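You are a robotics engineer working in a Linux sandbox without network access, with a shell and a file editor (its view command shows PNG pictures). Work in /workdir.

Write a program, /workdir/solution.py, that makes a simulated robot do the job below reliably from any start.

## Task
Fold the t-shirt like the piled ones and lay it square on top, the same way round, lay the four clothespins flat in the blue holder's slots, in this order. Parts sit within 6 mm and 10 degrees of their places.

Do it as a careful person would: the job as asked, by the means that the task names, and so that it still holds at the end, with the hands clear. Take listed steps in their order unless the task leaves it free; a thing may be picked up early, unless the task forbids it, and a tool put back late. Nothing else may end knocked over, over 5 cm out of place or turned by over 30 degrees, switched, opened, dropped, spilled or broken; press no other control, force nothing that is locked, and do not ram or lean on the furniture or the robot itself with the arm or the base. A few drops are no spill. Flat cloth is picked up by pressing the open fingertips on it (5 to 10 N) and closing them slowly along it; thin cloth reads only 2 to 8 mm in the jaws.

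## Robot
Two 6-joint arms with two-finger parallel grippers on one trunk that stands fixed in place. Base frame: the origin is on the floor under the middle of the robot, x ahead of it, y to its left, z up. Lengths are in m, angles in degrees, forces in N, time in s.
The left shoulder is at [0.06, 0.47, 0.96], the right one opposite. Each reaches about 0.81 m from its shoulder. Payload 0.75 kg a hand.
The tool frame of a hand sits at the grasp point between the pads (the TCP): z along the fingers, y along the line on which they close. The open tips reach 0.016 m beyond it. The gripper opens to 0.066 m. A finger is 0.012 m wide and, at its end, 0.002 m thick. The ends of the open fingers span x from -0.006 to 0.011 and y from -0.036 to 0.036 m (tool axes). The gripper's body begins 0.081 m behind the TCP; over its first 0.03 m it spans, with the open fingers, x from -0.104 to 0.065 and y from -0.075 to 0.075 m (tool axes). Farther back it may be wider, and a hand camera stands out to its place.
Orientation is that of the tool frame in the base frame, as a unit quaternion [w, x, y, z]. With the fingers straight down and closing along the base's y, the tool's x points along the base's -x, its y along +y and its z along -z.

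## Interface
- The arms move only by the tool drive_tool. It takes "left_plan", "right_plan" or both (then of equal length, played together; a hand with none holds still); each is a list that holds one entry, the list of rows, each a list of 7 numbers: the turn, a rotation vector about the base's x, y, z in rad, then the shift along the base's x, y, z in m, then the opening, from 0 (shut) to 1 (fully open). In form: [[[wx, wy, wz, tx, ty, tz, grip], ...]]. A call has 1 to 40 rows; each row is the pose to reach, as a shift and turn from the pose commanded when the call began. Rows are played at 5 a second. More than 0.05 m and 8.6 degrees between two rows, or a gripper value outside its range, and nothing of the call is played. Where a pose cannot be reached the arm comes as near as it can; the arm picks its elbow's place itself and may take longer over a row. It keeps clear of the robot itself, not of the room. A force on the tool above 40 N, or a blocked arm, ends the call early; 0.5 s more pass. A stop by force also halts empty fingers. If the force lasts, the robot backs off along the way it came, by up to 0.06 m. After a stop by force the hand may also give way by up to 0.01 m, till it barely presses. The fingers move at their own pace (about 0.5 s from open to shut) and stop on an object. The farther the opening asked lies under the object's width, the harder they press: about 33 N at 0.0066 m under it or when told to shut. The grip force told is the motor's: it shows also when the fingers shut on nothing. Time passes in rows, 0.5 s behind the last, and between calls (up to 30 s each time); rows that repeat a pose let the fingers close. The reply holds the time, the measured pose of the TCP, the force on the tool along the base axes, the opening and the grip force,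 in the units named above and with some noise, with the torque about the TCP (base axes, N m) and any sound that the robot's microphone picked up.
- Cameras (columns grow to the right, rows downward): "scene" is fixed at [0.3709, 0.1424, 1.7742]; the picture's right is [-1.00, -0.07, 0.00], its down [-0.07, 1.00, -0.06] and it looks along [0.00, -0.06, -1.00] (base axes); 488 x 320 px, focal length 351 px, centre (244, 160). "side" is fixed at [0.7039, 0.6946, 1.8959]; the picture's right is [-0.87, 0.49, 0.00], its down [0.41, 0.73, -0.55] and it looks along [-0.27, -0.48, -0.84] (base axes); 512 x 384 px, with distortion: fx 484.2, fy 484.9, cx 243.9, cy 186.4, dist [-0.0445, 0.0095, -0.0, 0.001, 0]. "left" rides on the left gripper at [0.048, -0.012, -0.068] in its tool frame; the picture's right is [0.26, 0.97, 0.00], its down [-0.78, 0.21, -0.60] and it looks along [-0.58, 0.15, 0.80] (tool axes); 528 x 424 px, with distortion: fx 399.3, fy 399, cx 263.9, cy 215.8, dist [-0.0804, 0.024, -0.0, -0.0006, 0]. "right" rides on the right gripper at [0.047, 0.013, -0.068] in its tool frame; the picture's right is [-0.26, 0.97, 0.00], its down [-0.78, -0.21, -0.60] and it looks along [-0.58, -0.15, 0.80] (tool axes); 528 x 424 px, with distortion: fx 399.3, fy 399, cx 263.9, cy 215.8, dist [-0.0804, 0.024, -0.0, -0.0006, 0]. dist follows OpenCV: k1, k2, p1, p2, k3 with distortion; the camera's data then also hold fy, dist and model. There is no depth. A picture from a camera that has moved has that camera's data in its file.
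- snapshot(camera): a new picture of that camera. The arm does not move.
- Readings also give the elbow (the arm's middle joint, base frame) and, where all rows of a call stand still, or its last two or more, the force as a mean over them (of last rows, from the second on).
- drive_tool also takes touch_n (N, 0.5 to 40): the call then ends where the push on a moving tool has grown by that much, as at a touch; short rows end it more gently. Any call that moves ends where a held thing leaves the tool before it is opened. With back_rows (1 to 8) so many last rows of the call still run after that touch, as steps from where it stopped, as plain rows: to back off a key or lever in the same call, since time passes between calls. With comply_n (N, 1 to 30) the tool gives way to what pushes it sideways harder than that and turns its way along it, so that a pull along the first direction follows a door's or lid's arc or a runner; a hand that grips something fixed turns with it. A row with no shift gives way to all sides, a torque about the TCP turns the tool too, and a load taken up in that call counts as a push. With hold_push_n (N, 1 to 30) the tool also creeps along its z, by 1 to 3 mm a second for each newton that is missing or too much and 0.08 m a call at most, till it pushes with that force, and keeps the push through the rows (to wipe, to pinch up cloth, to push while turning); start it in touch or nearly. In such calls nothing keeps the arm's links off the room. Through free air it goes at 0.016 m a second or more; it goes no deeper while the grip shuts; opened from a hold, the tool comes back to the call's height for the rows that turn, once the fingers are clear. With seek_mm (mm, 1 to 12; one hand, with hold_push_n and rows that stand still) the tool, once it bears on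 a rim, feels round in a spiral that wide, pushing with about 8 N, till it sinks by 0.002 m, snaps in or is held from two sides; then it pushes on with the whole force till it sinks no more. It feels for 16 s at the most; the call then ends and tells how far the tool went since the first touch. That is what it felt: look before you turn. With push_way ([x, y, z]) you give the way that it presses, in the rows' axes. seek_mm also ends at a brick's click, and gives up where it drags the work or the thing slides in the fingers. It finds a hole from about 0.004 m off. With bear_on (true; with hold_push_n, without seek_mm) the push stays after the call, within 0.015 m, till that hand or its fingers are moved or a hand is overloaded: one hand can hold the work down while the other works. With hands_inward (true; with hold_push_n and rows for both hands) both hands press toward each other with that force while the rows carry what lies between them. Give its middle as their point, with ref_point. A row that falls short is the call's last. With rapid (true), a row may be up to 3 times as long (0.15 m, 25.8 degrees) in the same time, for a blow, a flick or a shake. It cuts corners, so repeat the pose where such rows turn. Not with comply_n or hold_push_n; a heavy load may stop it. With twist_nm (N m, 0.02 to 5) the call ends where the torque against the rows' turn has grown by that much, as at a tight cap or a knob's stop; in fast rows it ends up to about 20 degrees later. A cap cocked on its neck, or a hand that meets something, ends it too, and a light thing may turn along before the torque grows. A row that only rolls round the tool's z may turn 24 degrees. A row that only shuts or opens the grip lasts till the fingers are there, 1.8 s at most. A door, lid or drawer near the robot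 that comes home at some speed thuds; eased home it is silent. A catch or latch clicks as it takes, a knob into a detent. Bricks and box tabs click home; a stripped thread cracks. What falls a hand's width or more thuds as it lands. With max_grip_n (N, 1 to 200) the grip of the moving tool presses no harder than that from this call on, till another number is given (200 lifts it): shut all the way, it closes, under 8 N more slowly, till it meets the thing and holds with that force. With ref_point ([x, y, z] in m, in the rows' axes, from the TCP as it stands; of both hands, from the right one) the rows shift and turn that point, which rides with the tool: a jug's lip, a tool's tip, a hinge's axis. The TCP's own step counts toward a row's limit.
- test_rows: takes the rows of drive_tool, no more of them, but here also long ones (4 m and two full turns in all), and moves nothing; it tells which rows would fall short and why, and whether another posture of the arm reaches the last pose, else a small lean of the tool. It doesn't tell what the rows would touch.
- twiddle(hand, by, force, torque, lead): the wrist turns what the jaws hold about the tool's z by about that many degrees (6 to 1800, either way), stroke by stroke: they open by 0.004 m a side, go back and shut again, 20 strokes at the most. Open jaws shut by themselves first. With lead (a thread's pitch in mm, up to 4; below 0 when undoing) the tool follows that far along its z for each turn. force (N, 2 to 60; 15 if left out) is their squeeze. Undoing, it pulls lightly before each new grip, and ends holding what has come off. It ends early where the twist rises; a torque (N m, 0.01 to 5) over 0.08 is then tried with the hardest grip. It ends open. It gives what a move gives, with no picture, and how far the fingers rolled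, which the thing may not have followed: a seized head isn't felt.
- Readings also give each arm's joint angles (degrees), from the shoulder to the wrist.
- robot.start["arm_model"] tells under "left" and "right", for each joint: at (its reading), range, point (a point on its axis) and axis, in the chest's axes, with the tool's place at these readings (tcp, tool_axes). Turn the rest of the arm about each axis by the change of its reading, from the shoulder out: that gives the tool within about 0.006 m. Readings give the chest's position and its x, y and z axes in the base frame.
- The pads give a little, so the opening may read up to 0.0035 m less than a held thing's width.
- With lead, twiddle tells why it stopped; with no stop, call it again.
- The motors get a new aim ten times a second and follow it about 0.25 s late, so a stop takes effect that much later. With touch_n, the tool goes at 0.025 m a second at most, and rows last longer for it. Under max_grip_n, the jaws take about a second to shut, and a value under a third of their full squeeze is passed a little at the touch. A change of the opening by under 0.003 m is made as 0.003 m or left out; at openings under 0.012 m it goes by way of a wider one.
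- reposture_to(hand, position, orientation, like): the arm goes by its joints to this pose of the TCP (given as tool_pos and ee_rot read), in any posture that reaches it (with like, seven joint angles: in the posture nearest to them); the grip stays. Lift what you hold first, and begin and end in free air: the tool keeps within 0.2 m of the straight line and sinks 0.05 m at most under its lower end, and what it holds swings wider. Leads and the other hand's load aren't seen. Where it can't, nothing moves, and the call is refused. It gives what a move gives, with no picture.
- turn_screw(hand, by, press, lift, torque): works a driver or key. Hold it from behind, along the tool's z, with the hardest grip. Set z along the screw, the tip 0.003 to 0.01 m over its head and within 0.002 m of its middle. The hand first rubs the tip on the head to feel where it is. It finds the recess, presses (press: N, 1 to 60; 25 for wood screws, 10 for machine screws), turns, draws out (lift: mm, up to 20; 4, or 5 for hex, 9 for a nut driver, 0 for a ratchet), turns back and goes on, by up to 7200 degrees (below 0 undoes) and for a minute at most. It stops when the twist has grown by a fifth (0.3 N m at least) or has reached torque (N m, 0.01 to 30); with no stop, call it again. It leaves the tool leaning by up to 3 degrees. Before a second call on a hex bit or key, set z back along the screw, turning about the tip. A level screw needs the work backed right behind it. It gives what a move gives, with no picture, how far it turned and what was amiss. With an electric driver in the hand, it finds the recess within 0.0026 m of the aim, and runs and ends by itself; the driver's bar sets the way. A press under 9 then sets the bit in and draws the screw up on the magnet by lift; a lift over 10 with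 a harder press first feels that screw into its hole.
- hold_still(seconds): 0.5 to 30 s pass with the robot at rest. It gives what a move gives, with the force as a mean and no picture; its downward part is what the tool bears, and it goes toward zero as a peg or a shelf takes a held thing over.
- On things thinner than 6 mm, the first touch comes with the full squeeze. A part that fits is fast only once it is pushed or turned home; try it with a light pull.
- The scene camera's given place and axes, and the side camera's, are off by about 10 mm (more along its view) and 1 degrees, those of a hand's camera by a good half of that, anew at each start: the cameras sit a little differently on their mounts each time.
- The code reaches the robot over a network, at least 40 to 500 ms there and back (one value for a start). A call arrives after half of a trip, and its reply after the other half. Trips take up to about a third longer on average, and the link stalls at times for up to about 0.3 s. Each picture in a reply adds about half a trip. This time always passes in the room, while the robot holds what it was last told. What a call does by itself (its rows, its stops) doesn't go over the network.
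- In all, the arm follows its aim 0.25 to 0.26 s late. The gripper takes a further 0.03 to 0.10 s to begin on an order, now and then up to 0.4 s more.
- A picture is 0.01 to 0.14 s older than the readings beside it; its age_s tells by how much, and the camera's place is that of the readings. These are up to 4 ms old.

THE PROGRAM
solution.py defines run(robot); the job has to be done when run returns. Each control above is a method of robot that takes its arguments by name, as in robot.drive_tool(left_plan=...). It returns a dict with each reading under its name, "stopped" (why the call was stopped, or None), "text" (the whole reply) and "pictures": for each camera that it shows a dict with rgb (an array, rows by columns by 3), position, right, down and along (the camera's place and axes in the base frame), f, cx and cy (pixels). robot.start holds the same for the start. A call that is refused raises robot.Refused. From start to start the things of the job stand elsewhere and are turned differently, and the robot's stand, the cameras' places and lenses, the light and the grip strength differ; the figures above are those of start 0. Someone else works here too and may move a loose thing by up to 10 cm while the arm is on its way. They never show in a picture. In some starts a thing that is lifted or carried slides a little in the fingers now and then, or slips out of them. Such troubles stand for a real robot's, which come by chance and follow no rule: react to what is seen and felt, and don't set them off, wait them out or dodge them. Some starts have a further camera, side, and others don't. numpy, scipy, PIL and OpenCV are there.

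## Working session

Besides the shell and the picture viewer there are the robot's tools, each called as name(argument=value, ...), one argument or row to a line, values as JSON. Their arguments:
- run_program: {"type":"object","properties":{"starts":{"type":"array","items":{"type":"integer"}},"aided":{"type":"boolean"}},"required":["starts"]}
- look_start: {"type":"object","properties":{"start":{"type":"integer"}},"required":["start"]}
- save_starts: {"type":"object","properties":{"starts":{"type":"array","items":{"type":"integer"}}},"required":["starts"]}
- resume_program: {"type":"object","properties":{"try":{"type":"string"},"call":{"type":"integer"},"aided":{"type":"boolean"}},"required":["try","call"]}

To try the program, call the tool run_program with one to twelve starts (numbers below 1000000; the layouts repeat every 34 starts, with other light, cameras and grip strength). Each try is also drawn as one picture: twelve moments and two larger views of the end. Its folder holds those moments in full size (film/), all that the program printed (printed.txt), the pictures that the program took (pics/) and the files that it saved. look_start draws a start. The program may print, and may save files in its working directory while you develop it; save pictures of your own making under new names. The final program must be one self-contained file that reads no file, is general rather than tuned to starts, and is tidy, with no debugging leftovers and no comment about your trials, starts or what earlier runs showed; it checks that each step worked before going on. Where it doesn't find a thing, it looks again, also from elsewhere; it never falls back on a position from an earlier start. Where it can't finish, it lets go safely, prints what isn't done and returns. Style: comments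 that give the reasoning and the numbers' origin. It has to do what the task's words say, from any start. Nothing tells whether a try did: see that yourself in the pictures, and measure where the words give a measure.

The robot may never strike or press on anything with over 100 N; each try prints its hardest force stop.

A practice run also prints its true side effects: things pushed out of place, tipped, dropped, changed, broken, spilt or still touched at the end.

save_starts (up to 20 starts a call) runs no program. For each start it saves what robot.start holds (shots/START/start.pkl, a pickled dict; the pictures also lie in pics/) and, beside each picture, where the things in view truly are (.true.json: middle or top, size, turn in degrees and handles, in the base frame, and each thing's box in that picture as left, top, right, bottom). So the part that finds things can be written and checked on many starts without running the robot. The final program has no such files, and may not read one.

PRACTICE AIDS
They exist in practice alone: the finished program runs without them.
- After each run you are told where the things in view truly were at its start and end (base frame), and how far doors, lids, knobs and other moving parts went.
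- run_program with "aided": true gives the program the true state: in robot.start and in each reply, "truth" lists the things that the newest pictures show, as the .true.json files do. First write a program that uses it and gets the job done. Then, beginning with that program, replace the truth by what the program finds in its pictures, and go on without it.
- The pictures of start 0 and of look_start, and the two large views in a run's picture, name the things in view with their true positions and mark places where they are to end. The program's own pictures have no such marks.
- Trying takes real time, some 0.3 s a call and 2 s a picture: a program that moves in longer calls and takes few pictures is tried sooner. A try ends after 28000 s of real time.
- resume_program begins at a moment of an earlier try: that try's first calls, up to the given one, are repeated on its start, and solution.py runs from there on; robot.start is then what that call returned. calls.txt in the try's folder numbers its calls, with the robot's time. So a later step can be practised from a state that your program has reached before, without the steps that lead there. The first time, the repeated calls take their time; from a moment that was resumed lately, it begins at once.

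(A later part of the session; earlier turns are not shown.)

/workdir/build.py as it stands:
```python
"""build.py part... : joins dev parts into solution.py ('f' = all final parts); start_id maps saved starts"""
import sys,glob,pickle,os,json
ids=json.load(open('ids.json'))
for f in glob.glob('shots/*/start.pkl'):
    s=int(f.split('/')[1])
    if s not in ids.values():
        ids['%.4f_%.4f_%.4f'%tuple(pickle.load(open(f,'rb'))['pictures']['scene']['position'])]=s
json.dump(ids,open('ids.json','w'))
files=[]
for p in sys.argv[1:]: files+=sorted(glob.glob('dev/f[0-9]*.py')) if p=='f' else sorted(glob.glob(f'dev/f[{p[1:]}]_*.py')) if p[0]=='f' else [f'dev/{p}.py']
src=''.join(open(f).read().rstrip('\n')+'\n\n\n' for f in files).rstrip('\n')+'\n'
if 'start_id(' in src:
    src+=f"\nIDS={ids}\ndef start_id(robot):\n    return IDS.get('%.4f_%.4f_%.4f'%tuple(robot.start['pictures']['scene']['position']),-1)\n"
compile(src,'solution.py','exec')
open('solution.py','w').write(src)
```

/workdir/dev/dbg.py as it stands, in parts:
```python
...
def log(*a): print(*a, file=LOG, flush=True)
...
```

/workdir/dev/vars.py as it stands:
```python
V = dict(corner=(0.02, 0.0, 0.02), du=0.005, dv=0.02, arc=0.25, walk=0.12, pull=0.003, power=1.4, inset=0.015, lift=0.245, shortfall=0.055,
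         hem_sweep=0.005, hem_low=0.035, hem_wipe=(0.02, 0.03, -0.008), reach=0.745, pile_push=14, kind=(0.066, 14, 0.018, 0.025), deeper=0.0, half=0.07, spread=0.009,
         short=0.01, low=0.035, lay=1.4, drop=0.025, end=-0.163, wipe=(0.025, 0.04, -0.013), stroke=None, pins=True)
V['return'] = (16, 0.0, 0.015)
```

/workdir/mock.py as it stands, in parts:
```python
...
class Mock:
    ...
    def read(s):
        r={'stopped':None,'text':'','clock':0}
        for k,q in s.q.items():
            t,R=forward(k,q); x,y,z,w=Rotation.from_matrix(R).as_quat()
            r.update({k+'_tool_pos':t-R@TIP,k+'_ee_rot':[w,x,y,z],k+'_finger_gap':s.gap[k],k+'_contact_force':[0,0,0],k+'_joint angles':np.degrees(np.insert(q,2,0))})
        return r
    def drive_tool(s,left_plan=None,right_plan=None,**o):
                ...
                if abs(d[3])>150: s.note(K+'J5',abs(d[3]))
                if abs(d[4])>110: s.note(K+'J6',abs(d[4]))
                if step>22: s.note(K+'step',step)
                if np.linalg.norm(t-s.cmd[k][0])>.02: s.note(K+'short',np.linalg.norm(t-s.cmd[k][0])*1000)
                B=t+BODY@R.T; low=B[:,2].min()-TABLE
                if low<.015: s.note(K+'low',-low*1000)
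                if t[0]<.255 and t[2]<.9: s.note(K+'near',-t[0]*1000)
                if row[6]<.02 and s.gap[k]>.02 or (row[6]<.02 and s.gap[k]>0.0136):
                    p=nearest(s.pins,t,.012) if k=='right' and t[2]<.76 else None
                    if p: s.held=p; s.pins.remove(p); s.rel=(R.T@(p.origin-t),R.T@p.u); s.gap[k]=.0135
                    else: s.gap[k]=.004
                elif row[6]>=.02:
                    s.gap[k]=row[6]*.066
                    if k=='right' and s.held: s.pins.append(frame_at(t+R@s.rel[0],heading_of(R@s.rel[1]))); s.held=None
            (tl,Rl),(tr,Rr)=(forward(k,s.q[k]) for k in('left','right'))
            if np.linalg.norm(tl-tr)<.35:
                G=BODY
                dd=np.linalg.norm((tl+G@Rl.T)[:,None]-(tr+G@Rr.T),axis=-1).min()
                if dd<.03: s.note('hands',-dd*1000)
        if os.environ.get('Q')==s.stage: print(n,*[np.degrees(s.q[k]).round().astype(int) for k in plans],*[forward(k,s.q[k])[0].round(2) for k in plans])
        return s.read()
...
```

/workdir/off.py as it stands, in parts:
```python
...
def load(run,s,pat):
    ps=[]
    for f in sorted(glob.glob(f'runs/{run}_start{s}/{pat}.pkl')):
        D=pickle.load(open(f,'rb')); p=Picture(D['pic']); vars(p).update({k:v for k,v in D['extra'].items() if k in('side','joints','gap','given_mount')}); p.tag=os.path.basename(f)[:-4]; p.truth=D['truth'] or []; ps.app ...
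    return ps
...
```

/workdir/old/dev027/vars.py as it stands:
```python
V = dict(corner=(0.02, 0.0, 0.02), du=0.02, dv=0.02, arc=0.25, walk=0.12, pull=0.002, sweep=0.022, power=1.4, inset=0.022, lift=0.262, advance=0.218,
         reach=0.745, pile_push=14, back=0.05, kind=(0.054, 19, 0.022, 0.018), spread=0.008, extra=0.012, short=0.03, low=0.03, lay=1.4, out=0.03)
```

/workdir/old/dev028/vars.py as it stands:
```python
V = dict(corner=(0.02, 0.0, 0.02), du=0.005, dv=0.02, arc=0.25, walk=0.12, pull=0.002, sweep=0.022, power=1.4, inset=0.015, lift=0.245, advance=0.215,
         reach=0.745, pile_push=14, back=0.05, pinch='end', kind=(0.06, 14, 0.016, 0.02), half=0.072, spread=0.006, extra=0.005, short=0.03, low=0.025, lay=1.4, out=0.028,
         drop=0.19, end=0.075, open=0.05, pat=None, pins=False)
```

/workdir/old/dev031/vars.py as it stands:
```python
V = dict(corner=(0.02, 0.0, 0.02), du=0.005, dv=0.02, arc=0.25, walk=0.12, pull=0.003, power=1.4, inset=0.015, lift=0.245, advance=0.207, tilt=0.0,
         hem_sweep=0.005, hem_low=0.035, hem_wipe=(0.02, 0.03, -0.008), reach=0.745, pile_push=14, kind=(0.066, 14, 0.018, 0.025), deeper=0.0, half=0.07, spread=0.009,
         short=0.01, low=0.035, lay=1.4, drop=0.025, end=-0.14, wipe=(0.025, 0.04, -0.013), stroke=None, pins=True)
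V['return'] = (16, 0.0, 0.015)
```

```bash
cd /workdir; python3 - <<'E'
s=open('mock.py').read()
s=s.replace("if k=='right' and t[2]<.76 else None","if s.stage in 'KP' and t[2]<.76 else None").replace("if p: s.held=p;","if p: s.held=p; s.by=k; s.trace.append(k[0]);").replace("if k=='right' and s.held:","if s.held and k==s.by:")
open('mock.py','w').write(s)
E
python3 build.py f dbg vars hooks y6 && (KONLY=1 timeout 550 python3 mock.py $(seq 0 16) > m1.txt 2>&1 & KONLY=1 timeout 550 python3 mock.py $(seq 17 33) > m2.txt 2>&1; wait); cat m1.txt m2.txt | cut -c1-150; python3 build.py f dbg vars hooks y7
```

```text
0 parked 2 in [] y 0.17  ['l', 'r'] 43 4 207 {}
1 parked 2 in [] y 0.16  ['r', 'r'] 41 4 137 {}
2 parked 2 in [-3] y 0.16  ['r', 'r'] 42 4 148 {}
3 parked 1 in [] y 0.16  ['r'] 22 2 89 {}
4 parked 3 in [] y 0.16  ['r', 'r', 'r'] 59 6 245 {}
5 parked 2 in [] y 0.16  ['r', 'r'] 40 4 151 {'K:rnear': -249}
6 parked 1 in [] y 0.16  ['r'] 22 2 105 {}
7 parked 1 in [-1] y 0.16  ['r'] 22 2 90 {}
8 parked 1 in [] y 0.16  ['r'] 22 2 88 {}
9 parked 2 in [] y 0.16  ['r', 'r'] 40 4 150 {'K:rnear': -250}
10 parked 1 in [] y 0.16  ['r'] 22 2 109 {}
11 incomplete
12 parked 1 in [] y 0.16  ['r'] 22 2 95 {}
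13 parked 2 in [] y 0.16  ['l', 'r'] 43 4 203 {'K:lnear': -249}
14 parked 2 in [] y 0.16  ['l', 'r'] 43 4 181 {}
15 parked 3 in [] y 0.16  ['l', 'r', 'r'] 62 6 244 {}
16 parked 2 in [] y 0.16  ['l', 'r'] 43 4 183 {'K:lnear': -248}
17 parked 0 in [] y 0.16  [] 3 0 26 {}
18 parked 1 in [-1] y 0.16  ['r'] 22 2 101 {}
19 parked 2 in [] y 0.16  ['l', 'r'] 43 4 173 {}
20 parked 2 in [] y 0.16  ['r', 'r'] 41 4 171 {}
21 parked 3 in [] y 0.16  ['r', 'l', 'r'] 63 6 256 {}
22 parked 3 in [] y 0.16  ['r', 'r', 'r'] 59 6 192 {}
23 parked 2 in [] y 0.16  ['r', 'l'] 43 4 177 {}
24 parked 2 in [] y 0.16  ['r', 'r'] 40 4 146 {}
25 parked 1 in [] y 0.16  ['r'] 22 2 107 {}
26 parked 3 in [] y 0.16  ['r', 'r', 'r'] 58 6 198 {}
27 parked 3 in [] y 0.16  ['l', 'r', 'r'] 61 6 240 {}
28 parked 2 in [] y 0.16  ['r', 'l'] 43 4 155 {}
29 incomplete
30 parked 1 in [] y 0.16  ['r'] 22 2 101 {}
31 parked 4 in [] y 0.16  ['r', 'r', 'l', 'r'] 80 8 314 {}
32 parked 3 in [] y 0.16  ['r', 'l', 'r'] 62 6 246 {}
33 parked 1 in [] y 0.16  ['r'] 22 2 95 {}
```

run_program(
  starts=[1,2,4,7,8,14,16,19,25,28,31,32],
  aided=true,
)

```text
start 1: the program ran to its end; ended at 429 s after 324 calls; force stops 0; side effects: ps pile was pushed out of place; picture: runs/033_start1/film.png
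truly, at the start (base frame, m): orange t-shirt middle [0.561, 0.237, 0.742], its own corners (two of the hem, then the upper outer ends) [[0.328, 0.073, 0.742], [0.331, 0.406, 0.742], [0.679, 0.488, 0.743], [0.673, -0.017, 0.743]], the middle of its top edge [0.764, 0.235, 0.742], 100% lying open; blue holder middle [0.384, -0.305, 0.746], turned -81.0 degrees; clothespin middle [0.339, -0.029, 0.748], turned 104.0 degrees; clothespin middle [0.297, -0.139, 0.748], turned -79.0 degrees; clothespin middle [0.369, -0.146, 0.748], turned 60.0 degrees; clothespin middle [0.422, -0.015, 0.748], turned -81.0 degrees; folded orange t-shirt middle [0.612, -0.222, 0.771], turned -100.0 degrees; folded orange t-shirt middle [0.622, -0.224, 0.75], turned -103.0 degrees
truly, at the end (base frame, m): orange t-shirt middle [0.561, 0.237, 0.742], its own corners (two of the hem, then the upper outer ends) [[0.328, 0.073, 0.742], [0.331, 0.406, 0.742], [0.679, 0.488, 0.743], [0.673, -0.017, 0.743]], the middle of its top edge [0.764, 0.235, 0.742], 100% lying open; blue holder middle [0.384, -0.305, 0.746], turned -81.0 degrees; clothespin middle [0.339, -0.029, 0.748], turned 104.0 degrees; clothespin middle [0.297, -0.139, 0.748], turned -79.0 degrees; clothespin middle [0.292, -0.031, 0.748], turned 89.0 degrees; clothespin middle [0.513, -0.346, 0.748], turned -176.0 degrees; mustard pot middle [0.347, 0.579, 0.757], turned 90.0 degrees

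start 2: the program ran to its end; ended at 430 s after 345 calls; force stops 0; side effects: none; picture: runs/033_start2/film.png
truly, at the start (base frame, m): orange t-shirt middle [0.568, 0.251, 0.742], its own corners (two of the hem, then the upper outer ends) [[0.337, 0.084, 0.742], [0.337, 0.417, 0.742], [0.683, 0.503, 0.743], [0.683, -0.002, 0.743]], the middle of its top edge [0.771, 0.251, 0.742], 100% lying open; blue holder middle [0.438, -0.229, 0.746], turned 90.0 degrees; clothespin middle [0.355, -0.104, 0.748], turned 86.0 degrees; clothespin middle [0.433, 0.002, 0.748], turned 1.0 degrees; clothespin middle [0.422, -0.072, 0.748], turned 112.0 degrees; clothespin middle [0.49, -0.103, 0.748], turned -110.0 degrees; folded orange t-shirt middle [0.66, -0.131, 0.771], turned -93.0 degrees; folded orange t-shirt middle [0.67, -0.131, 0.75], turned -95.0 degrees
truly, at the end (base frame, m): orange t-shirt middle [0.568, 0.251, 0.742], its own corners (two of the hem, then the upper outer ends) [[0.337, 0.084, 0.742], [0.337, 0.417, 0.742], [0.683, 0.503, 0.742], [0.683, -0.002, 0.742]], the middle of its top edge [0.771, 0.251, 0.742], 100% lying open; blue holder middle [0.438, -0.229, 0.746], turned 90.0 degrees; clothespin middle [0.355, -0.104, 0.748], turned 86.0 degrees; clothespin middle [0.344, -0.015, 0.748], turned 0.0 degrees; clothespin middle [0.397, -0.086, 0.748], turned 89.0 degrees; clothespin middle [0.561, -0.267, 0.748], turned 179.0 degrees

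start 4: the program ran to its end; ended at 567 s after 364 calls; force stops 0; side effects: ps pile was pushed out of place; picture: runs/033_start4/film.png
truly, at the start (base frame, m): orange t-shirt middle [0.58, 0.223, 0.742], its own corners (two of the hem, then the upper outer ends) [[0.338, 0.072, 0.742], [0.36, 0.404, 0.742], [0.711, 0.467, 0.743], [0.678, -0.037, 0.743]], the middle of its top edge [0.782, 0.209, 0.742], 100% lying open; blue holder middle [0.375, -0.303, 0.746], turned -95.0 degrees; clothespin middle [0.343, -0.095, 0.748], turned 103.0 degrees; clothespin middle [0.403, -0.045, 0.748], turned -66.0 degrees; clothespin middle [0.42, -0.161, 0.748], turned -99.0 degrees; clothespin middle [0.466, -0.215, 0.748], turned -87.0 degrees; folded orange t-shirt middle [0.614, -0.224, 0.771], turned -90.0 degrees; folded orange t-shirt middle [0.624, -0.221, 0.75], turned -92.0 degrees
truly, at the end (base frame, m): orange t-shirt middle [0.58, 0.223, 0.742], its own corners (two of the hem, then the upper outer ends) [[0.338, 0.072, 0.742], [0.36, 0.404, 0.742], [0.711, 0.467, 0.743], [0.678, -0.036, 0.742]], the middle of its top edge [0.782, 0.209, 0.742], 100% lying open; blue holder middle [0.375, -0.303, 0.746], turned -95.0 degrees; clothespin middle [0.343, -0.095, 0.748], turned 103.0 degrees; clothespin middle [0.348, 0.001, 0.748], turned 179.0 degrees; clothespin middle [0.327, -0.201, 0.748], turned -180.0 degrees; clothespin middle [0.519, -0.353, 0.748], turned 177.0 degrees; mustard pot middle [0.397, 0.579, 0.757], turned 90.0 degrees; pepper pot middle [0.357, 0.634, 0.768], turned 90.0 degrees; salt pot middle [0.432, 0.634, 0.768], turned 90.0 degrees; egg spoon middle [0.395, 0.685, 0.748], turned -88.0 degrees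; egg spoon middle [0.395, 0.734, 0.748], turned -92.0 degrees; egg cup middle [0.359, 0.797, 0.758], turned 90.0 degrees; egg cup middle [0.431, 0.797, 0.758], turned 90.0 degrees

start 7: the program ran to its end; ended at 462 s after 317 calls; force stops 0; side effects: none; picture: runs/033_start7/film.png
truly, at the start (base frame, m): orange t-shirt middle [0.591, 0.224, 0.742], its own corners (two of the hem, then the upper outer ends) [[0.344, 0.081, 0.742], [0.377, 0.413, 0.742], [0.73, 0.464, 0.743], [0.681, -0.038, 0.743]], the middle of its top edge [0.793, 0.205, 0.742], 100% lying open; blue holder middle [0.397, -0.291, 0.746], turned -90.0 degrees; clothespin middle [0.339, -0.139, 0.748], turned -91.0 degrees; clothespin middle [0.411, -0.025, 0.748], turned -121.0 degrees; clothespin middle [0.502, -0.282, 0.748], turned -96.0 degrees; clothespin middle [0.492, -0.131, 0.748], turned -128.0 degrees; folded orange t-shirt middle [0.732, -0.201, 0.771], turned -84.0 degrees
truly, at the end (base frame, m): orange t-shirt middle [0.591, 0.224, 0.742], its own corners (two of the hem, then the upper outer ends) [[0.344, 0.081, 0.742], [0.377, 0.413, 0.742], [0.73, 0.464, 0.743], [0.681, -0.038, 0.743]], the middle of its top edge [0.793, 0.205, 0.742], 100% lying open; blue holder middle [0.397, -0.291, 0.746], turned -90.0 degrees; clothespin middle [0.339, -0.139, 0.748], turned -91.0 degrees; clothespin middle [0.411, -0.025, 0.748], turned -121.0 degrees; clothespin middle [0.502, -0.282, 0.748], turned -96.0 degrees; clothespin middle [0.386, -0.147, 0.748], turned -91.0 degrees; mustard pot middle [0.397, 0.579, 0.757], turned 90.0 degrees; pepper pot middle [0.357, 0.634, 0.768], turned 90.0 degrees; salt pot middle [0.432, 0.634, 0.768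], turned 90.0 degrees; egg spoon middle [0.395, 0.685, 0.748], turned -88.0 degrees; egg spoon middle [0.395, 0.734, 0.748], turned -92.0 degrees; egg cup middle [0.359, 0.797, 0.758], turned 90.0 degrees; egg cup middle [0.431, 0.797, 0.758], turned 90.0 degrees

start 8: the program ran to its end; ended at 461 s after 303 calls; force stops 0; side effects: none; picture: runs/033_start8/film.png
truly, at the start (base frame, m): orange t-shirt middle [0.529, 0.226, 0.742], its own corners (two of the hem, then the upper outer ends) [[0.289, 0.071, 0.742], [0.306, 0.404, 0.742], [0.656, 0.472, 0.743], [0.631, -0.032, 0.743]], the middle of its top edge [0.732, 0.216, 0.742], 100% lying open; blue holder middle [0.374, -0.328, 0.746], turned 3.0 degrees; clothespin middle [0.285, -0.097, 0.748], turned -122.0 degrees; clothespin middle [0.346, -0.082, 0.748], turned -99.0 degrees; clothespin middle [0.37, -0.189, 0.748], turned 106.0 degrees; clothespin middle [0.428, -0.154, 0.748], turned -96.0 degrees; folded orange t-shirt middle [0.666, -0.239, 0.771], turned -80.0 degrees; folded orange t-shirt middle [0.677, -0.228, 0.75], turned -83.0 degrees
truly, at the end (base frame, m): orange t-shirt middle [0.529, 0.226, 0.742], its own corners (two of the hem, then the upper outer ends) [[0.289, 0.071, 0.742], [0.306, 0.404, 0.742], [0.656, 0.472, 0.742], [0.631, -0.03, 0.742]], the middle of its top edge [0.732, 0.216, 0.742], 100% lying open; blue holder middle [0.374, -0.328, 0.746], turned 3.0 degrees; clothespin middle [0.285, -0.097, 0.748], turned -122.0 degrees; clothespin middle [0.346, -0.082, 0.748], turned -99.0 degrees; clothespin middle [0.37, -0.189, 0.748], turned 106.0 degrees; clothespin middle [0.334, -0.215, 0.748], turned -90.0 degrees; mustard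 pot middle [0.347, 0.579, 0.757], turned 90.0 degrees; pepper pot middle [0.307, 0.634, 0.768], turned 90.0 degrees; salt pot middle [0.382, 0.634, 0.768], turned 90.0 degrees; egg spoon middle [0.344, 0.686, 0.748], turned -88.0 degrees; egg spoon middle [0.344, 0.734, 0.748], turned -92.0 degrees

start 14: the program ran to its end; ended at 439 s after 326 calls; force stops 0; side effects: none; picture: runs/033_start14/film.png
truly, at the start (base frame, m): orange t-shirt middle [0.564, 0.273, 0.742], its own corners (two of the hem, then the upper outer ends) [[0.327, 0.114, 0.742], [0.338, 0.447, 0.742], [0.687, 0.522, 0.743], [0.671, 0.017, 0.743]], the middle of its top edge [0.767, 0.267, 0.742], 100% lying open; blue holder middle [0.413, -0.245, 0.746], turned -123.0 degrees; clothespin middle [0.351, -0.078, 0.748], turned 95.0 degrees; clothespin middle [0.399, -0.089, 0.748], turned -82.0 degrees; clothespin middle [0.445, -0.081, 0.748], turned 91.0 degrees; clothespin middle [0.537, 0.023, 0.748], turned -107.0 degrees; folded orange t-shirt middle [0.653, -0.185, 0.771], turned -95.0 degrees
truly, at the end (base frame, m): orange t-shirt middle [0.564, 0.273, 0.742], its own corners (two of the hem, then the upper outer ends) [[0.327, 0.114, 0.742], [0.338, 0.447, 0.742], [0.687, 0.522, 0.742], [0.672, 0.023, 0.744]], the middle of its top edge [0.767, 0.267, 0.742], 100% lying open; blue holder middle [0.413, -0.245, 0.746], turned -123.0 degrees; clothespin middle [0.351, -0.078, 0.748], turned 95.0 degrees; clothespin middle [0.399, -0.089, 0.748], turned -82.0 degrees; clothespin middle [0.348, -0.18, 0.748], turned 90.0 degrees; clothespin middle [0.329, -0.003, 0.748], turned 1.0 degrees; mustard pot middle [0.397, 0.629, 0.757], turned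 90.0 degrees; pepper pot middle [0.357, 0.684, 0.768], turned 90.0 degrees; salt pot middle [0.432, 0.684, 0.768], turned 90.0 degrees

start 16: the program ran to its end; ended at 460 s after 327 calls; force stops 0; side effects: none; picture: runs/033_start16/film.png
truly, at the start (base frame, m): orange t-shirt middle [0.532, 0.34, 0.742], its own corners (two of the hem, then the upper outer ends) [[0.302, 0.172, 0.742], [0.299, 0.505, 0.742], [0.645, 0.593, 0.743], [0.648, 0.089, 0.743]], the middle of its top edge [0.735, 0.342, 0.742], 100% lying open; blue holder middle [0.349, -0.207, 0.746], turned 76.0 degrees; clothespin middle [0.285, 0.013, 0.748], turned 81.0 degrees; clothespin middle [0.345, -0.057, 0.748], turned -108.0 degrees; clothespin middle [0.405, -0.022, 0.748], turned 86.0 degrees; clothespin middle [0.425, 0.084, 0.748], turned 147.0 degrees; folded orange t-shirt middle [0.623, -0.156, 0.771], turned -80.0 degrees; folded orange t-shirt middle [0.634, -0.144, 0.75], turned -83.0 degrees
truly, at the end (base frame, m): orange t-shirt middle [0.532, 0.34, 0.742], its own corners (two of the hem, then the upper outer ends) [[0.302, 0.172, 0.742], [0.299, 0.505, 0.742], [0.645, 0.593, 0.743], [0.648, 0.089, 0.743]], the middle of its top edge [0.735, 0.342, 0.742], 100% lying open; blue holder middle [0.349, -0.207, 0.746], turned 76.0 degrees; clothespin middle [0.288, -0.024, 0.748], turned 1.0 degrees; clothespin middle [0.345, -0.057, 0.748], turned -108.0 degrees; clothespin middle [0.405, -0.022, 0.748], turned 86.0 degrees; clothespin middle [0.281, -0.059, 0.748], turned -180.0 degrees; mustard pot middle [0.347, 0.679, 0.757], turned 90.0 degrees; pepper pot middle [0.307, 0.734, 0.768], turned 90.0 degrees; salt pot middle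 [0.382, 0.734, 0.768], turned 90.0 degrees; egg spoon middle [0.344, 0.786, 0.748], turned -88.0 degrees

start 19: the program ran to its end; ended at 383 s after 327 calls; force stops 0; side effects: none; picture: runs/033_start19/film.png
truly, at the start (base frame, m): orange t-shirt middle [0.6, 0.253, 0.742], its own corners (two of the hem, then the upper outer ends) [[0.363, 0.094, 0.742], [0.374, 0.427, 0.742], [0.723, 0.501, 0.743], [0.707, -0.003, 0.743]], the middle of its top edge [0.803, 0.246, 0.742], 100% lying open; blue holder middle [0.422, -0.239, 0.746], turned 174.0 degrees; clothespin middle [0.353, -0.036, 0.748], turned 86.0 degrees; clothespin middle [0.393, -0.117, 0.748], turned -94.0 degrees; clothespin middle [0.451, -0.062, 0.748], turned 96.0 degrees; clothespin middle [0.524, 0.023, 0.748], turned -106.0 degrees; folded orange t-shirt middle [0.689, -0.172, 0.771], turned -67.0 degrees
truly, at the end (base frame, m): orange t-shirt middle [0.6, 0.253, 0.742], its own corners (two of the hem, then the upper outer ends) [[0.363, 0.094, 0.742], [0.374, 0.427, 0.742], [0.723, 0.501, 0.743], [0.707, -0.003, 0.742]], the middle of its top edge [0.803, 0.246, 0.742], 100% lying open; blue holder middle [0.422, -0.239, 0.746], turned 174.0 degrees; clothespin middle [0.353, -0.036, 0.748], turned 86.0 degrees; clothespin middle [0.393, -0.117, 0.748], turned -94.0 degrees; clothespin middle [0.422, -0.023, 0.748], turned -1.0 degrees; clothespin middle [0.457, 0.012, 0.748], turned 1.0 degrees

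start 25: the program ran to its end; ended at 422 s after 301 calls; force stops 0; side effects: none; picture: runs/033_start25/film.png
truly, at the start (base frame, m): orange t-shirt middle [0.518, 0.201, 0.742], its own corners (two of the hem, then the upper outer ends) [[0.287, 0.034, 0.742], [0.286, 0.367, 0.742], [0.633, 0.453, 0.743], [0.633, -0.052, 0.743]], the middle of its top edge [0.721, 0.201, 0.742], 100% lying open; blue holder middle [0.36, -0.295, 0.746], turned -93.0 degrees; clothespin middle [0.31, -0.116, 0.748], turned 73.0 degrees; clothespin middle [0.357, -0.111, 0.748], turned -92.0 degrees; clothespin middle [0.467, -0.176, 0.748], turned 113.0 degrees; clothespin middle [0.398, -0.019, 0.748], turned -155.0 degrees; folded orange t-shirt middle [0.655, -0.235, 0.771], turned -89.0 degrees; folded orange t-shirt middle [0.665, -0.231, 0.75], turned -92.0 degrees
truly, at the end (base frame, m): orange t-shirt middle [0.518, 0.201, 0.742], its own corners (two of the hem, then the upper outer ends) [[0.287, 0.034, 0.742], [0.286, 0.367, 0.742], [0.633, 0.453, 0.742], [0.629, -0.047, 0.741]], the middle of its top edge [0.721, 0.201, 0.742], 100% lying open; blue holder middle [0.36, -0.295, 0.746], turned -93.0 degrees; clothespin middle [0.31, -0.116, 0.748], turned 73.0 degrees; clothespin middle [0.357, -0.111, 0.748], turned -92.0 degrees; clothespin middle [0.311, -0.187, 0.748], turned 0.0 degrees; clothespin middle [0.398, -0.019, 0.748], turned -155.0 degrees; mustard pot middle [0.347, 0.579, 0.757], turned 90.0 degrees; pepper pot middle [0.307, 0.634, 0.768], turned 90.0 degrees; salt pot middle [0.382, 0.634, 0.768], turned 90.0 degrees; egg spoon middle [0.344, 0.686, 0.748], turned -88.0 degrees

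start 28: the program ran to its end; ended at 451 s after 328 calls; force stops 0; side effects: ps pile was pushed out of place; ps pile was pushed out of place; picture: runs/033_start28/film.png
truly, at the start (base frame, m): orange t-shirt middle [0.557, 0.284, 0.742], its own corners (two of the hem, then the upper outer ends) [[0.327, 0.116, 0.742], [0.324, 0.448, 0.742], [0.67, 0.537, 0.743], [0.674, 0.033, 0.743]], the middle of its top edge [0.76, 0.286, 0.742], 100% lying open; blue holder middle [0.427, -0.259, 0.746], turned 85.0 degrees; clothespin middle [0.349, -0.019, 0.748], turned 92.0 degrees; clothespin middle [0.403, -0.082, 0.748], turned -88.0 degrees; clothespin middle [0.458, -0.031, 0.748], turned 89.0 degrees; clothespin middle [0.45, 0.039, 0.748], turned -176.0 degrees; folded orange t-shirt middle [0.645, -0.209, 0.771], turned -92.0 degrees; folded orange t-shirt middle [0.655, -0.207, 0.75], turned -94.0 degrees
truly, at the end (base frame, m): orange t-shirt middle [0.557, 0.284, 0.742], its own corners (two of the hem, then the upper outer ends) [[0.327, 0.116, 0.742], [0.324, 0.448, 0.742], [0.67, 0.537, 0.743], [0.674, 0.033, 0.743]], the middle of its top edge [0.76, 0.286, 0.742], 100% lying open; blue holder middle [0.422, -0.26, 0.746], turned 86.0 degrees; clothespin middle [0.349, -0.019, 0.748], turned 92.0 degrees; clothespin middle [0.4, -0.082, 0.748], turned -86.0 degrees; clothespin middle [0.36, -0.125, 0.748], turned 91.0 degrees; clothespin middle [0.442, 0.027, 0.748], turned -180.0 degrees

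start 31: the program ran to its end; ended at 472 s after 366 calls; force stops 0; side effects: none; picture: runs/033_start31/film.png
truly, at the start (base frame, m): orange t-shirt middle [0.56, 0.321, 0.742], its own corners (two of the hem, then the upper outer ends) [[0.325, 0.16, 0.742], [0.332, 0.493, 0.742], [0.681, 0.571, 0.743], [0.668, 0.067, 0.742]], the middle of its top edge [0.763, 0.316, 0.742], 100% lying open; blue holder middle [0.41, -0.192, 0.746], turned 145.0 degrees; clothespin middle [0.383, 0.062, 0.748], turned 75.0 degrees; clothespin middle [0.444, 0.014, 0.748], turned -80.0 degrees; clothespin middle [0.575, 0.03, 0.748], turned 146.0 degrees; clothespin middle [0.504, -0.035, 0.748], turned -100.0 degrees; folded orange t-shirt middle [0.69, -0.151, 0.771], turned -89.0 degrees; folded orange t-shirt middle [0.7, -0.147, 0.75], turned -91.0 degrees
truly, at the end (base frame, m): orange t-shirt middle [0.56, 0.321, 0.742], its own corners (two of the hem, then the upper outer ends) [[0.325, 0.16, 0.742], [0.332, 0.493, 0.742], [0.681, 0.571, 0.743], [0.668, 0.067, 0.742]], the middle of its top edge [0.763, 0.316, 0.742], 100% lying open; blue holder middle [0.41, -0.192, 0.746], turned 145.0 degrees; clothespin middle [0.341, -0.022, 0.748], turned 0.0 degrees; clothespin middle [0.418, -0.063, 0.748], turned -90.0 degrees; clothespin middle [0.353, 0.013, 0.748], turned -179.0 degrees; clothespin middle [0.349, -0.074, 0.748], turned 180.0 degrees; mustard pot middle [0.397, 0.679, 0.757], turned 90.0 degrees; pepper pot middle [0.357, 0.734, 0.768], turned 90.0 degrees; salt pot middle [0.432, 0.734, 0.768], turned 90.0 degrees; egg spoon middle [0.395, 0.785, 0.748], turned -88.0 degrees

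start 32: the program ran to its end; ended at 489 s after 350 calls; force stops 0; side effects: none; picture: runs/033_start32/film.png
truly, at the start (base frame, m): orange t-shirt middle [0.577, 0.295, 0.742], its own corners (two of the hem, then the upper outer ends) [[0.356, 0.115, 0.742], [0.336, 0.447, 0.742], [0.676, 0.554, 0.743], [0.707, 0.051, 0.743]], the middle of its top edge [0.779, 0.308, 0.742], 100% lying open; blue holder middle [0.425, -0.233, 0.746], turned 179.0 degrees; clothespin middle [0.319, -0.102, 0.748], turned 111.0 degrees; clothespin middle [0.479, 0.048, 0.748], turned 144.0 degrees; clothespin middle [0.397, -0.041, 0.748], turned 114.0 degrees; clothespin middle [0.571, -0.025, 0.748], turned 105.0 degrees; folded orange t-shirt middle [0.695, -0.203, 0.771], turned -97.0 degrees
truly, at the end (base frame, m): orange t-shirt middle [0.577, 0.295, 0.742], its own corners (two of the hem, then the upper outer ends) [[0.356, 0.115, 0.742], [0.336, 0.447, 0.742], [0.676, 0.554, 0.743], [0.707, 0.051, 0.743]], the middle of its top edge [0.779, 0.308, 0.742], 100% lying open; blue holder middle [0.424, -0.235, 0.746], turned 178.0 degrees; clothespin middle [0.319, -0.102, 0.748], turned 111.0 degrees; clothespin middle [0.309, 0.007, 0.748], turned -180.0 degrees; clothespin middle [0.37, -0.101, 0.748], turned 90.0 degrees; clothespin middle [0.322, -0.027, 0.748], turned -2.0 degrees; mustard pot middle [0.397, 0.629, 0.757], turned 90.0 degrees; pepper pot middle [0.357, 0.684, 0.768], turned 90.0 degrees; salt pot middle [0.432, 0.684, 0.768], turned 90.0 degrees
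```

```bash
cd /workdir; grep -h "^pick left" runs/033_*/log.txt; python3 - <<'E'
import glob,re,numpy as np,collections
R=collections.defaultdict(list)
for d in sorted(glob.glob('runs/033_*')):
    seq=[]
    for l in open(d+'/log.txt'):
        m=re.match(r'DRAG (\w+) (\d+) ([\d.]+) moved (\d+) of (\d+) turn (-?\d+) shear (\d+) \[(.*)\] F \[(.*)\]',l)
        if m:
            R[m[1],int(m[2]),float(m[3])].append((int(m[7]),int(m[4])-int(m[5]),int(m[6]),int(m[5]),float(m[9].split()[2]))); seq.append(m[7])
        if 'Error' in l: print(l)
    print(d[9:],' '.join(seq))
for k in sorted(R):
    a=np.array(R[k]); print(k,len(a),'shear',np.sort(a[:,0])[::-1][:9].astype(int),'median',np.median(a[:,0]),'short %.0f turn sd %.1f dist %.0f Fz %.0f'%(a[:,1].mean(),a[:,2].std(),a[:,3].mean(),a[:,4].mean()))
E
```

```text
pick left [0.538 0.017] (0.6, 9) 0.0136
pick left [0.423 0.08 ] (1.9, -1) 0.0137
pick left [0.525 0.024] (1.9, 9) 0.0138
pick left [0.45  0.042] (1.6, 0) 0.0138
pick left [0.573 0.033] (-1.5, 29) 0.0138
pick left [0.479 0.051] (-3.2, 5) 0.0136
start1 5 4 2 1 0 2 2 1 0 1 1 2 0 3 1 3 3 2 1 2 2 1 1 1 1 2 1 2 5 8
start14 1 1 0 26 0 2 1 1 3 1 3 5 51 3 1 3 1 2 1 1 0 2 1 28 1 1 2 3 1 5
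start16 1 1 1 1 0 2 1 2 0 0 1 2 1 1 1 1 1 1 1 0 1 1 1 1 1 0 2 0 1 0
start19 2 1 1 3 1 2 0 2 1 2 1 1 0 1 1 0 1 1 0 1 2 1 1 1 0 2 1 1 1 1
start2 1 1 1 1 1 1 1 1 2 2 0 1 1 1 1 1 3 1 1 2 2 1 1 2 1 2 1 1 0 2
start25 4 6 1 1 1 1 1 1 1 1 2 1 1 2 1 1 0 1 2 1 1 2 1 1 1 1 0 2 2 0
start28 1 1 3 4 3 1 0 1 1 2 2 1 3 3 1 1 3 2 4 0 1 1 1 1 13 1 1 2 1 1
start31 0 1 1 1 1 2 0 1 2 1 0 1 1 1 1 0 1 1 4 0 2 1 1 2 1 1 1 1 1 2
start32 1 1 2 4 1 1 36 6 1 1 2 2 5 3 2 1 3 1 0 1 2 1 2 1 2 0 2 2 1 1
start4 3 5 9 6 1 1 1 3 1 1 4 1 1 2 0 2 1 4 2 1 1 3 1 1 1 1 1 2 1 1
start7 2 1 2 1 2 1 2 1 1 2 2 1 0 1 1 2 0 0 1 0 3 3 1 1 1 1 1 0 1 2
start8 1 5 1 2 3 5 1 2 2 2 2 2 1 3 1 1 0 1 1 4 1 3 2 2 11 8 1 1 1 1
('in', 6, 0.024) 36 shear [51 36 13 11  9  5  4  4  3] median 1.0 short -10 turn sd 1.7 dist 107 Fz 5
('in', 14, 0.008) 36 shear [5 3 2 2 2 2 2 2 1] median 1.0 short -9 turn sd 1.3 dist 107 Fz 13
('in', 14, 0.024) 36 shear [5 3 2 2 2 1 1 1 1] median 1.0 short -9 turn sd 1.0 dist 107 Fz 10
('in', 24, 0.008) 36 shear [4 3 3 3 3 3 2 2 2] median 1.0 short -6 turn sd 1.4 dist 106 Fz 23
('in', 24, 0.024) 36 shear [4 3 2 2 2 2 2 2 2] median 1.0 short -6 turn sd 1.3 dist 106 Fz 17
('out', 6, 0.024) 36 shear [28 26  8  8  6  6  6  5  3] median 1.0 short -9 turn sd 2.3 dist 106 Fz 7
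('out', 14, 0.008) 36 shear [5 5 4 3 3 3 2 2 2] median 1.0 short -11 turn sd 0.7 dist 107 Fz 14
('out', 14, 0.024) 36 shear [4 3 2 2 2 2 2 2 2] median 1.0 short -11 turn sd 0.7 dist 106 Fz 12
('out', 24, 0.008) 36 shear [5 5 4 3 3 3 2 2 2] median 1.0 short -9 turn sd 1.3 dist 110 Fz 22
('out', 24, 0.024) 36 shear [4 4 3 3 3 3 2 2 2] median 1.0 short -9 turn sd 0.9 dist 109 Fz 19
```

```bash
cd /workdir
python3 - <<'E'
import glob,re,pickle,numpy as np
for d in sorted(glob.glob('runs/03[123]_*')):
    known=[]; out=[]; last=''; hold=None
    for l in open(d+'/log.txt'):
        if l.startswith('pick'): last='pick' if 'None' not in l else 'miss'
        m=re.match(r'  pic (\w+)',l)
        if not m: continue
        T=pickle.load(open(f'{d}/{m[1]}.pkl','rb'))['truth'] or []
        for t in T:
            c=np.array(t['centre'][:2])
            if t['name']=='blue holder':
                if hold is not None and np.linalg.norm(c-hold)>.015: out.append(f'HOLDER {m[1]} {c}')
                hold=c
            if t['name']=='clothespin' and t['centre'][2]<.752 and not any(np.linalg.norm(c-k)<.012 for k in known):
                known.append(c)
                if m[1][0] not in 'CS' and not (last=='pick' and m[1][0]=='K'): out.append(f'{m[1]} {c} {last}')
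        last=''
    if out: print(d[5:],out)
E
```

```text
031_start24 ['P2 [ 0.338 -0.131] miss']
031_start30 ['P8 [ 0.274 -0.093] miss']
032_start0 ['W2 [0.477 0.082] ', 'T1 [0.472 0.066] ']
032_start11 ['HOLDER P8 [ 0.36  -0.287]', 'HOLDER P9 [0.28  0.042]', 'HOLDER P10 [ 0.508 -0.116]', 'HOLDER P11 [ 0.315 -0.084]', 'HOLDER P12 [ 0.388 -0.005]', 'HOLDER P13 [ 0.519 -0.167]', 'HOLDER P14 [ 0.358 -0.284]', 'HOLDER P15 [0.279 0.042]', 'HOLDER P16 [ 0.511 -0.114]', 'HOLDER P17 [ 0.31  -0.085]', 'HOLDER P18 [0.273 0.07 ]', 'P18 [-0.154 -0.206] ', 'P18 [0.429 0.115] ', 'P18 [-0.515 -0.479] ', 'P18 [0.363 0.008] ']
032_start31 ['K8 [0.583 0.048] miss', 'L0 [0.594 0.06 ] miss', 'T1 [0.593 0.041] ']
033_start4 ['K1 [ 0.473 -0.27 ] miss']
033_start7 ['K1 [ 0.565 -0.147] miss']
```

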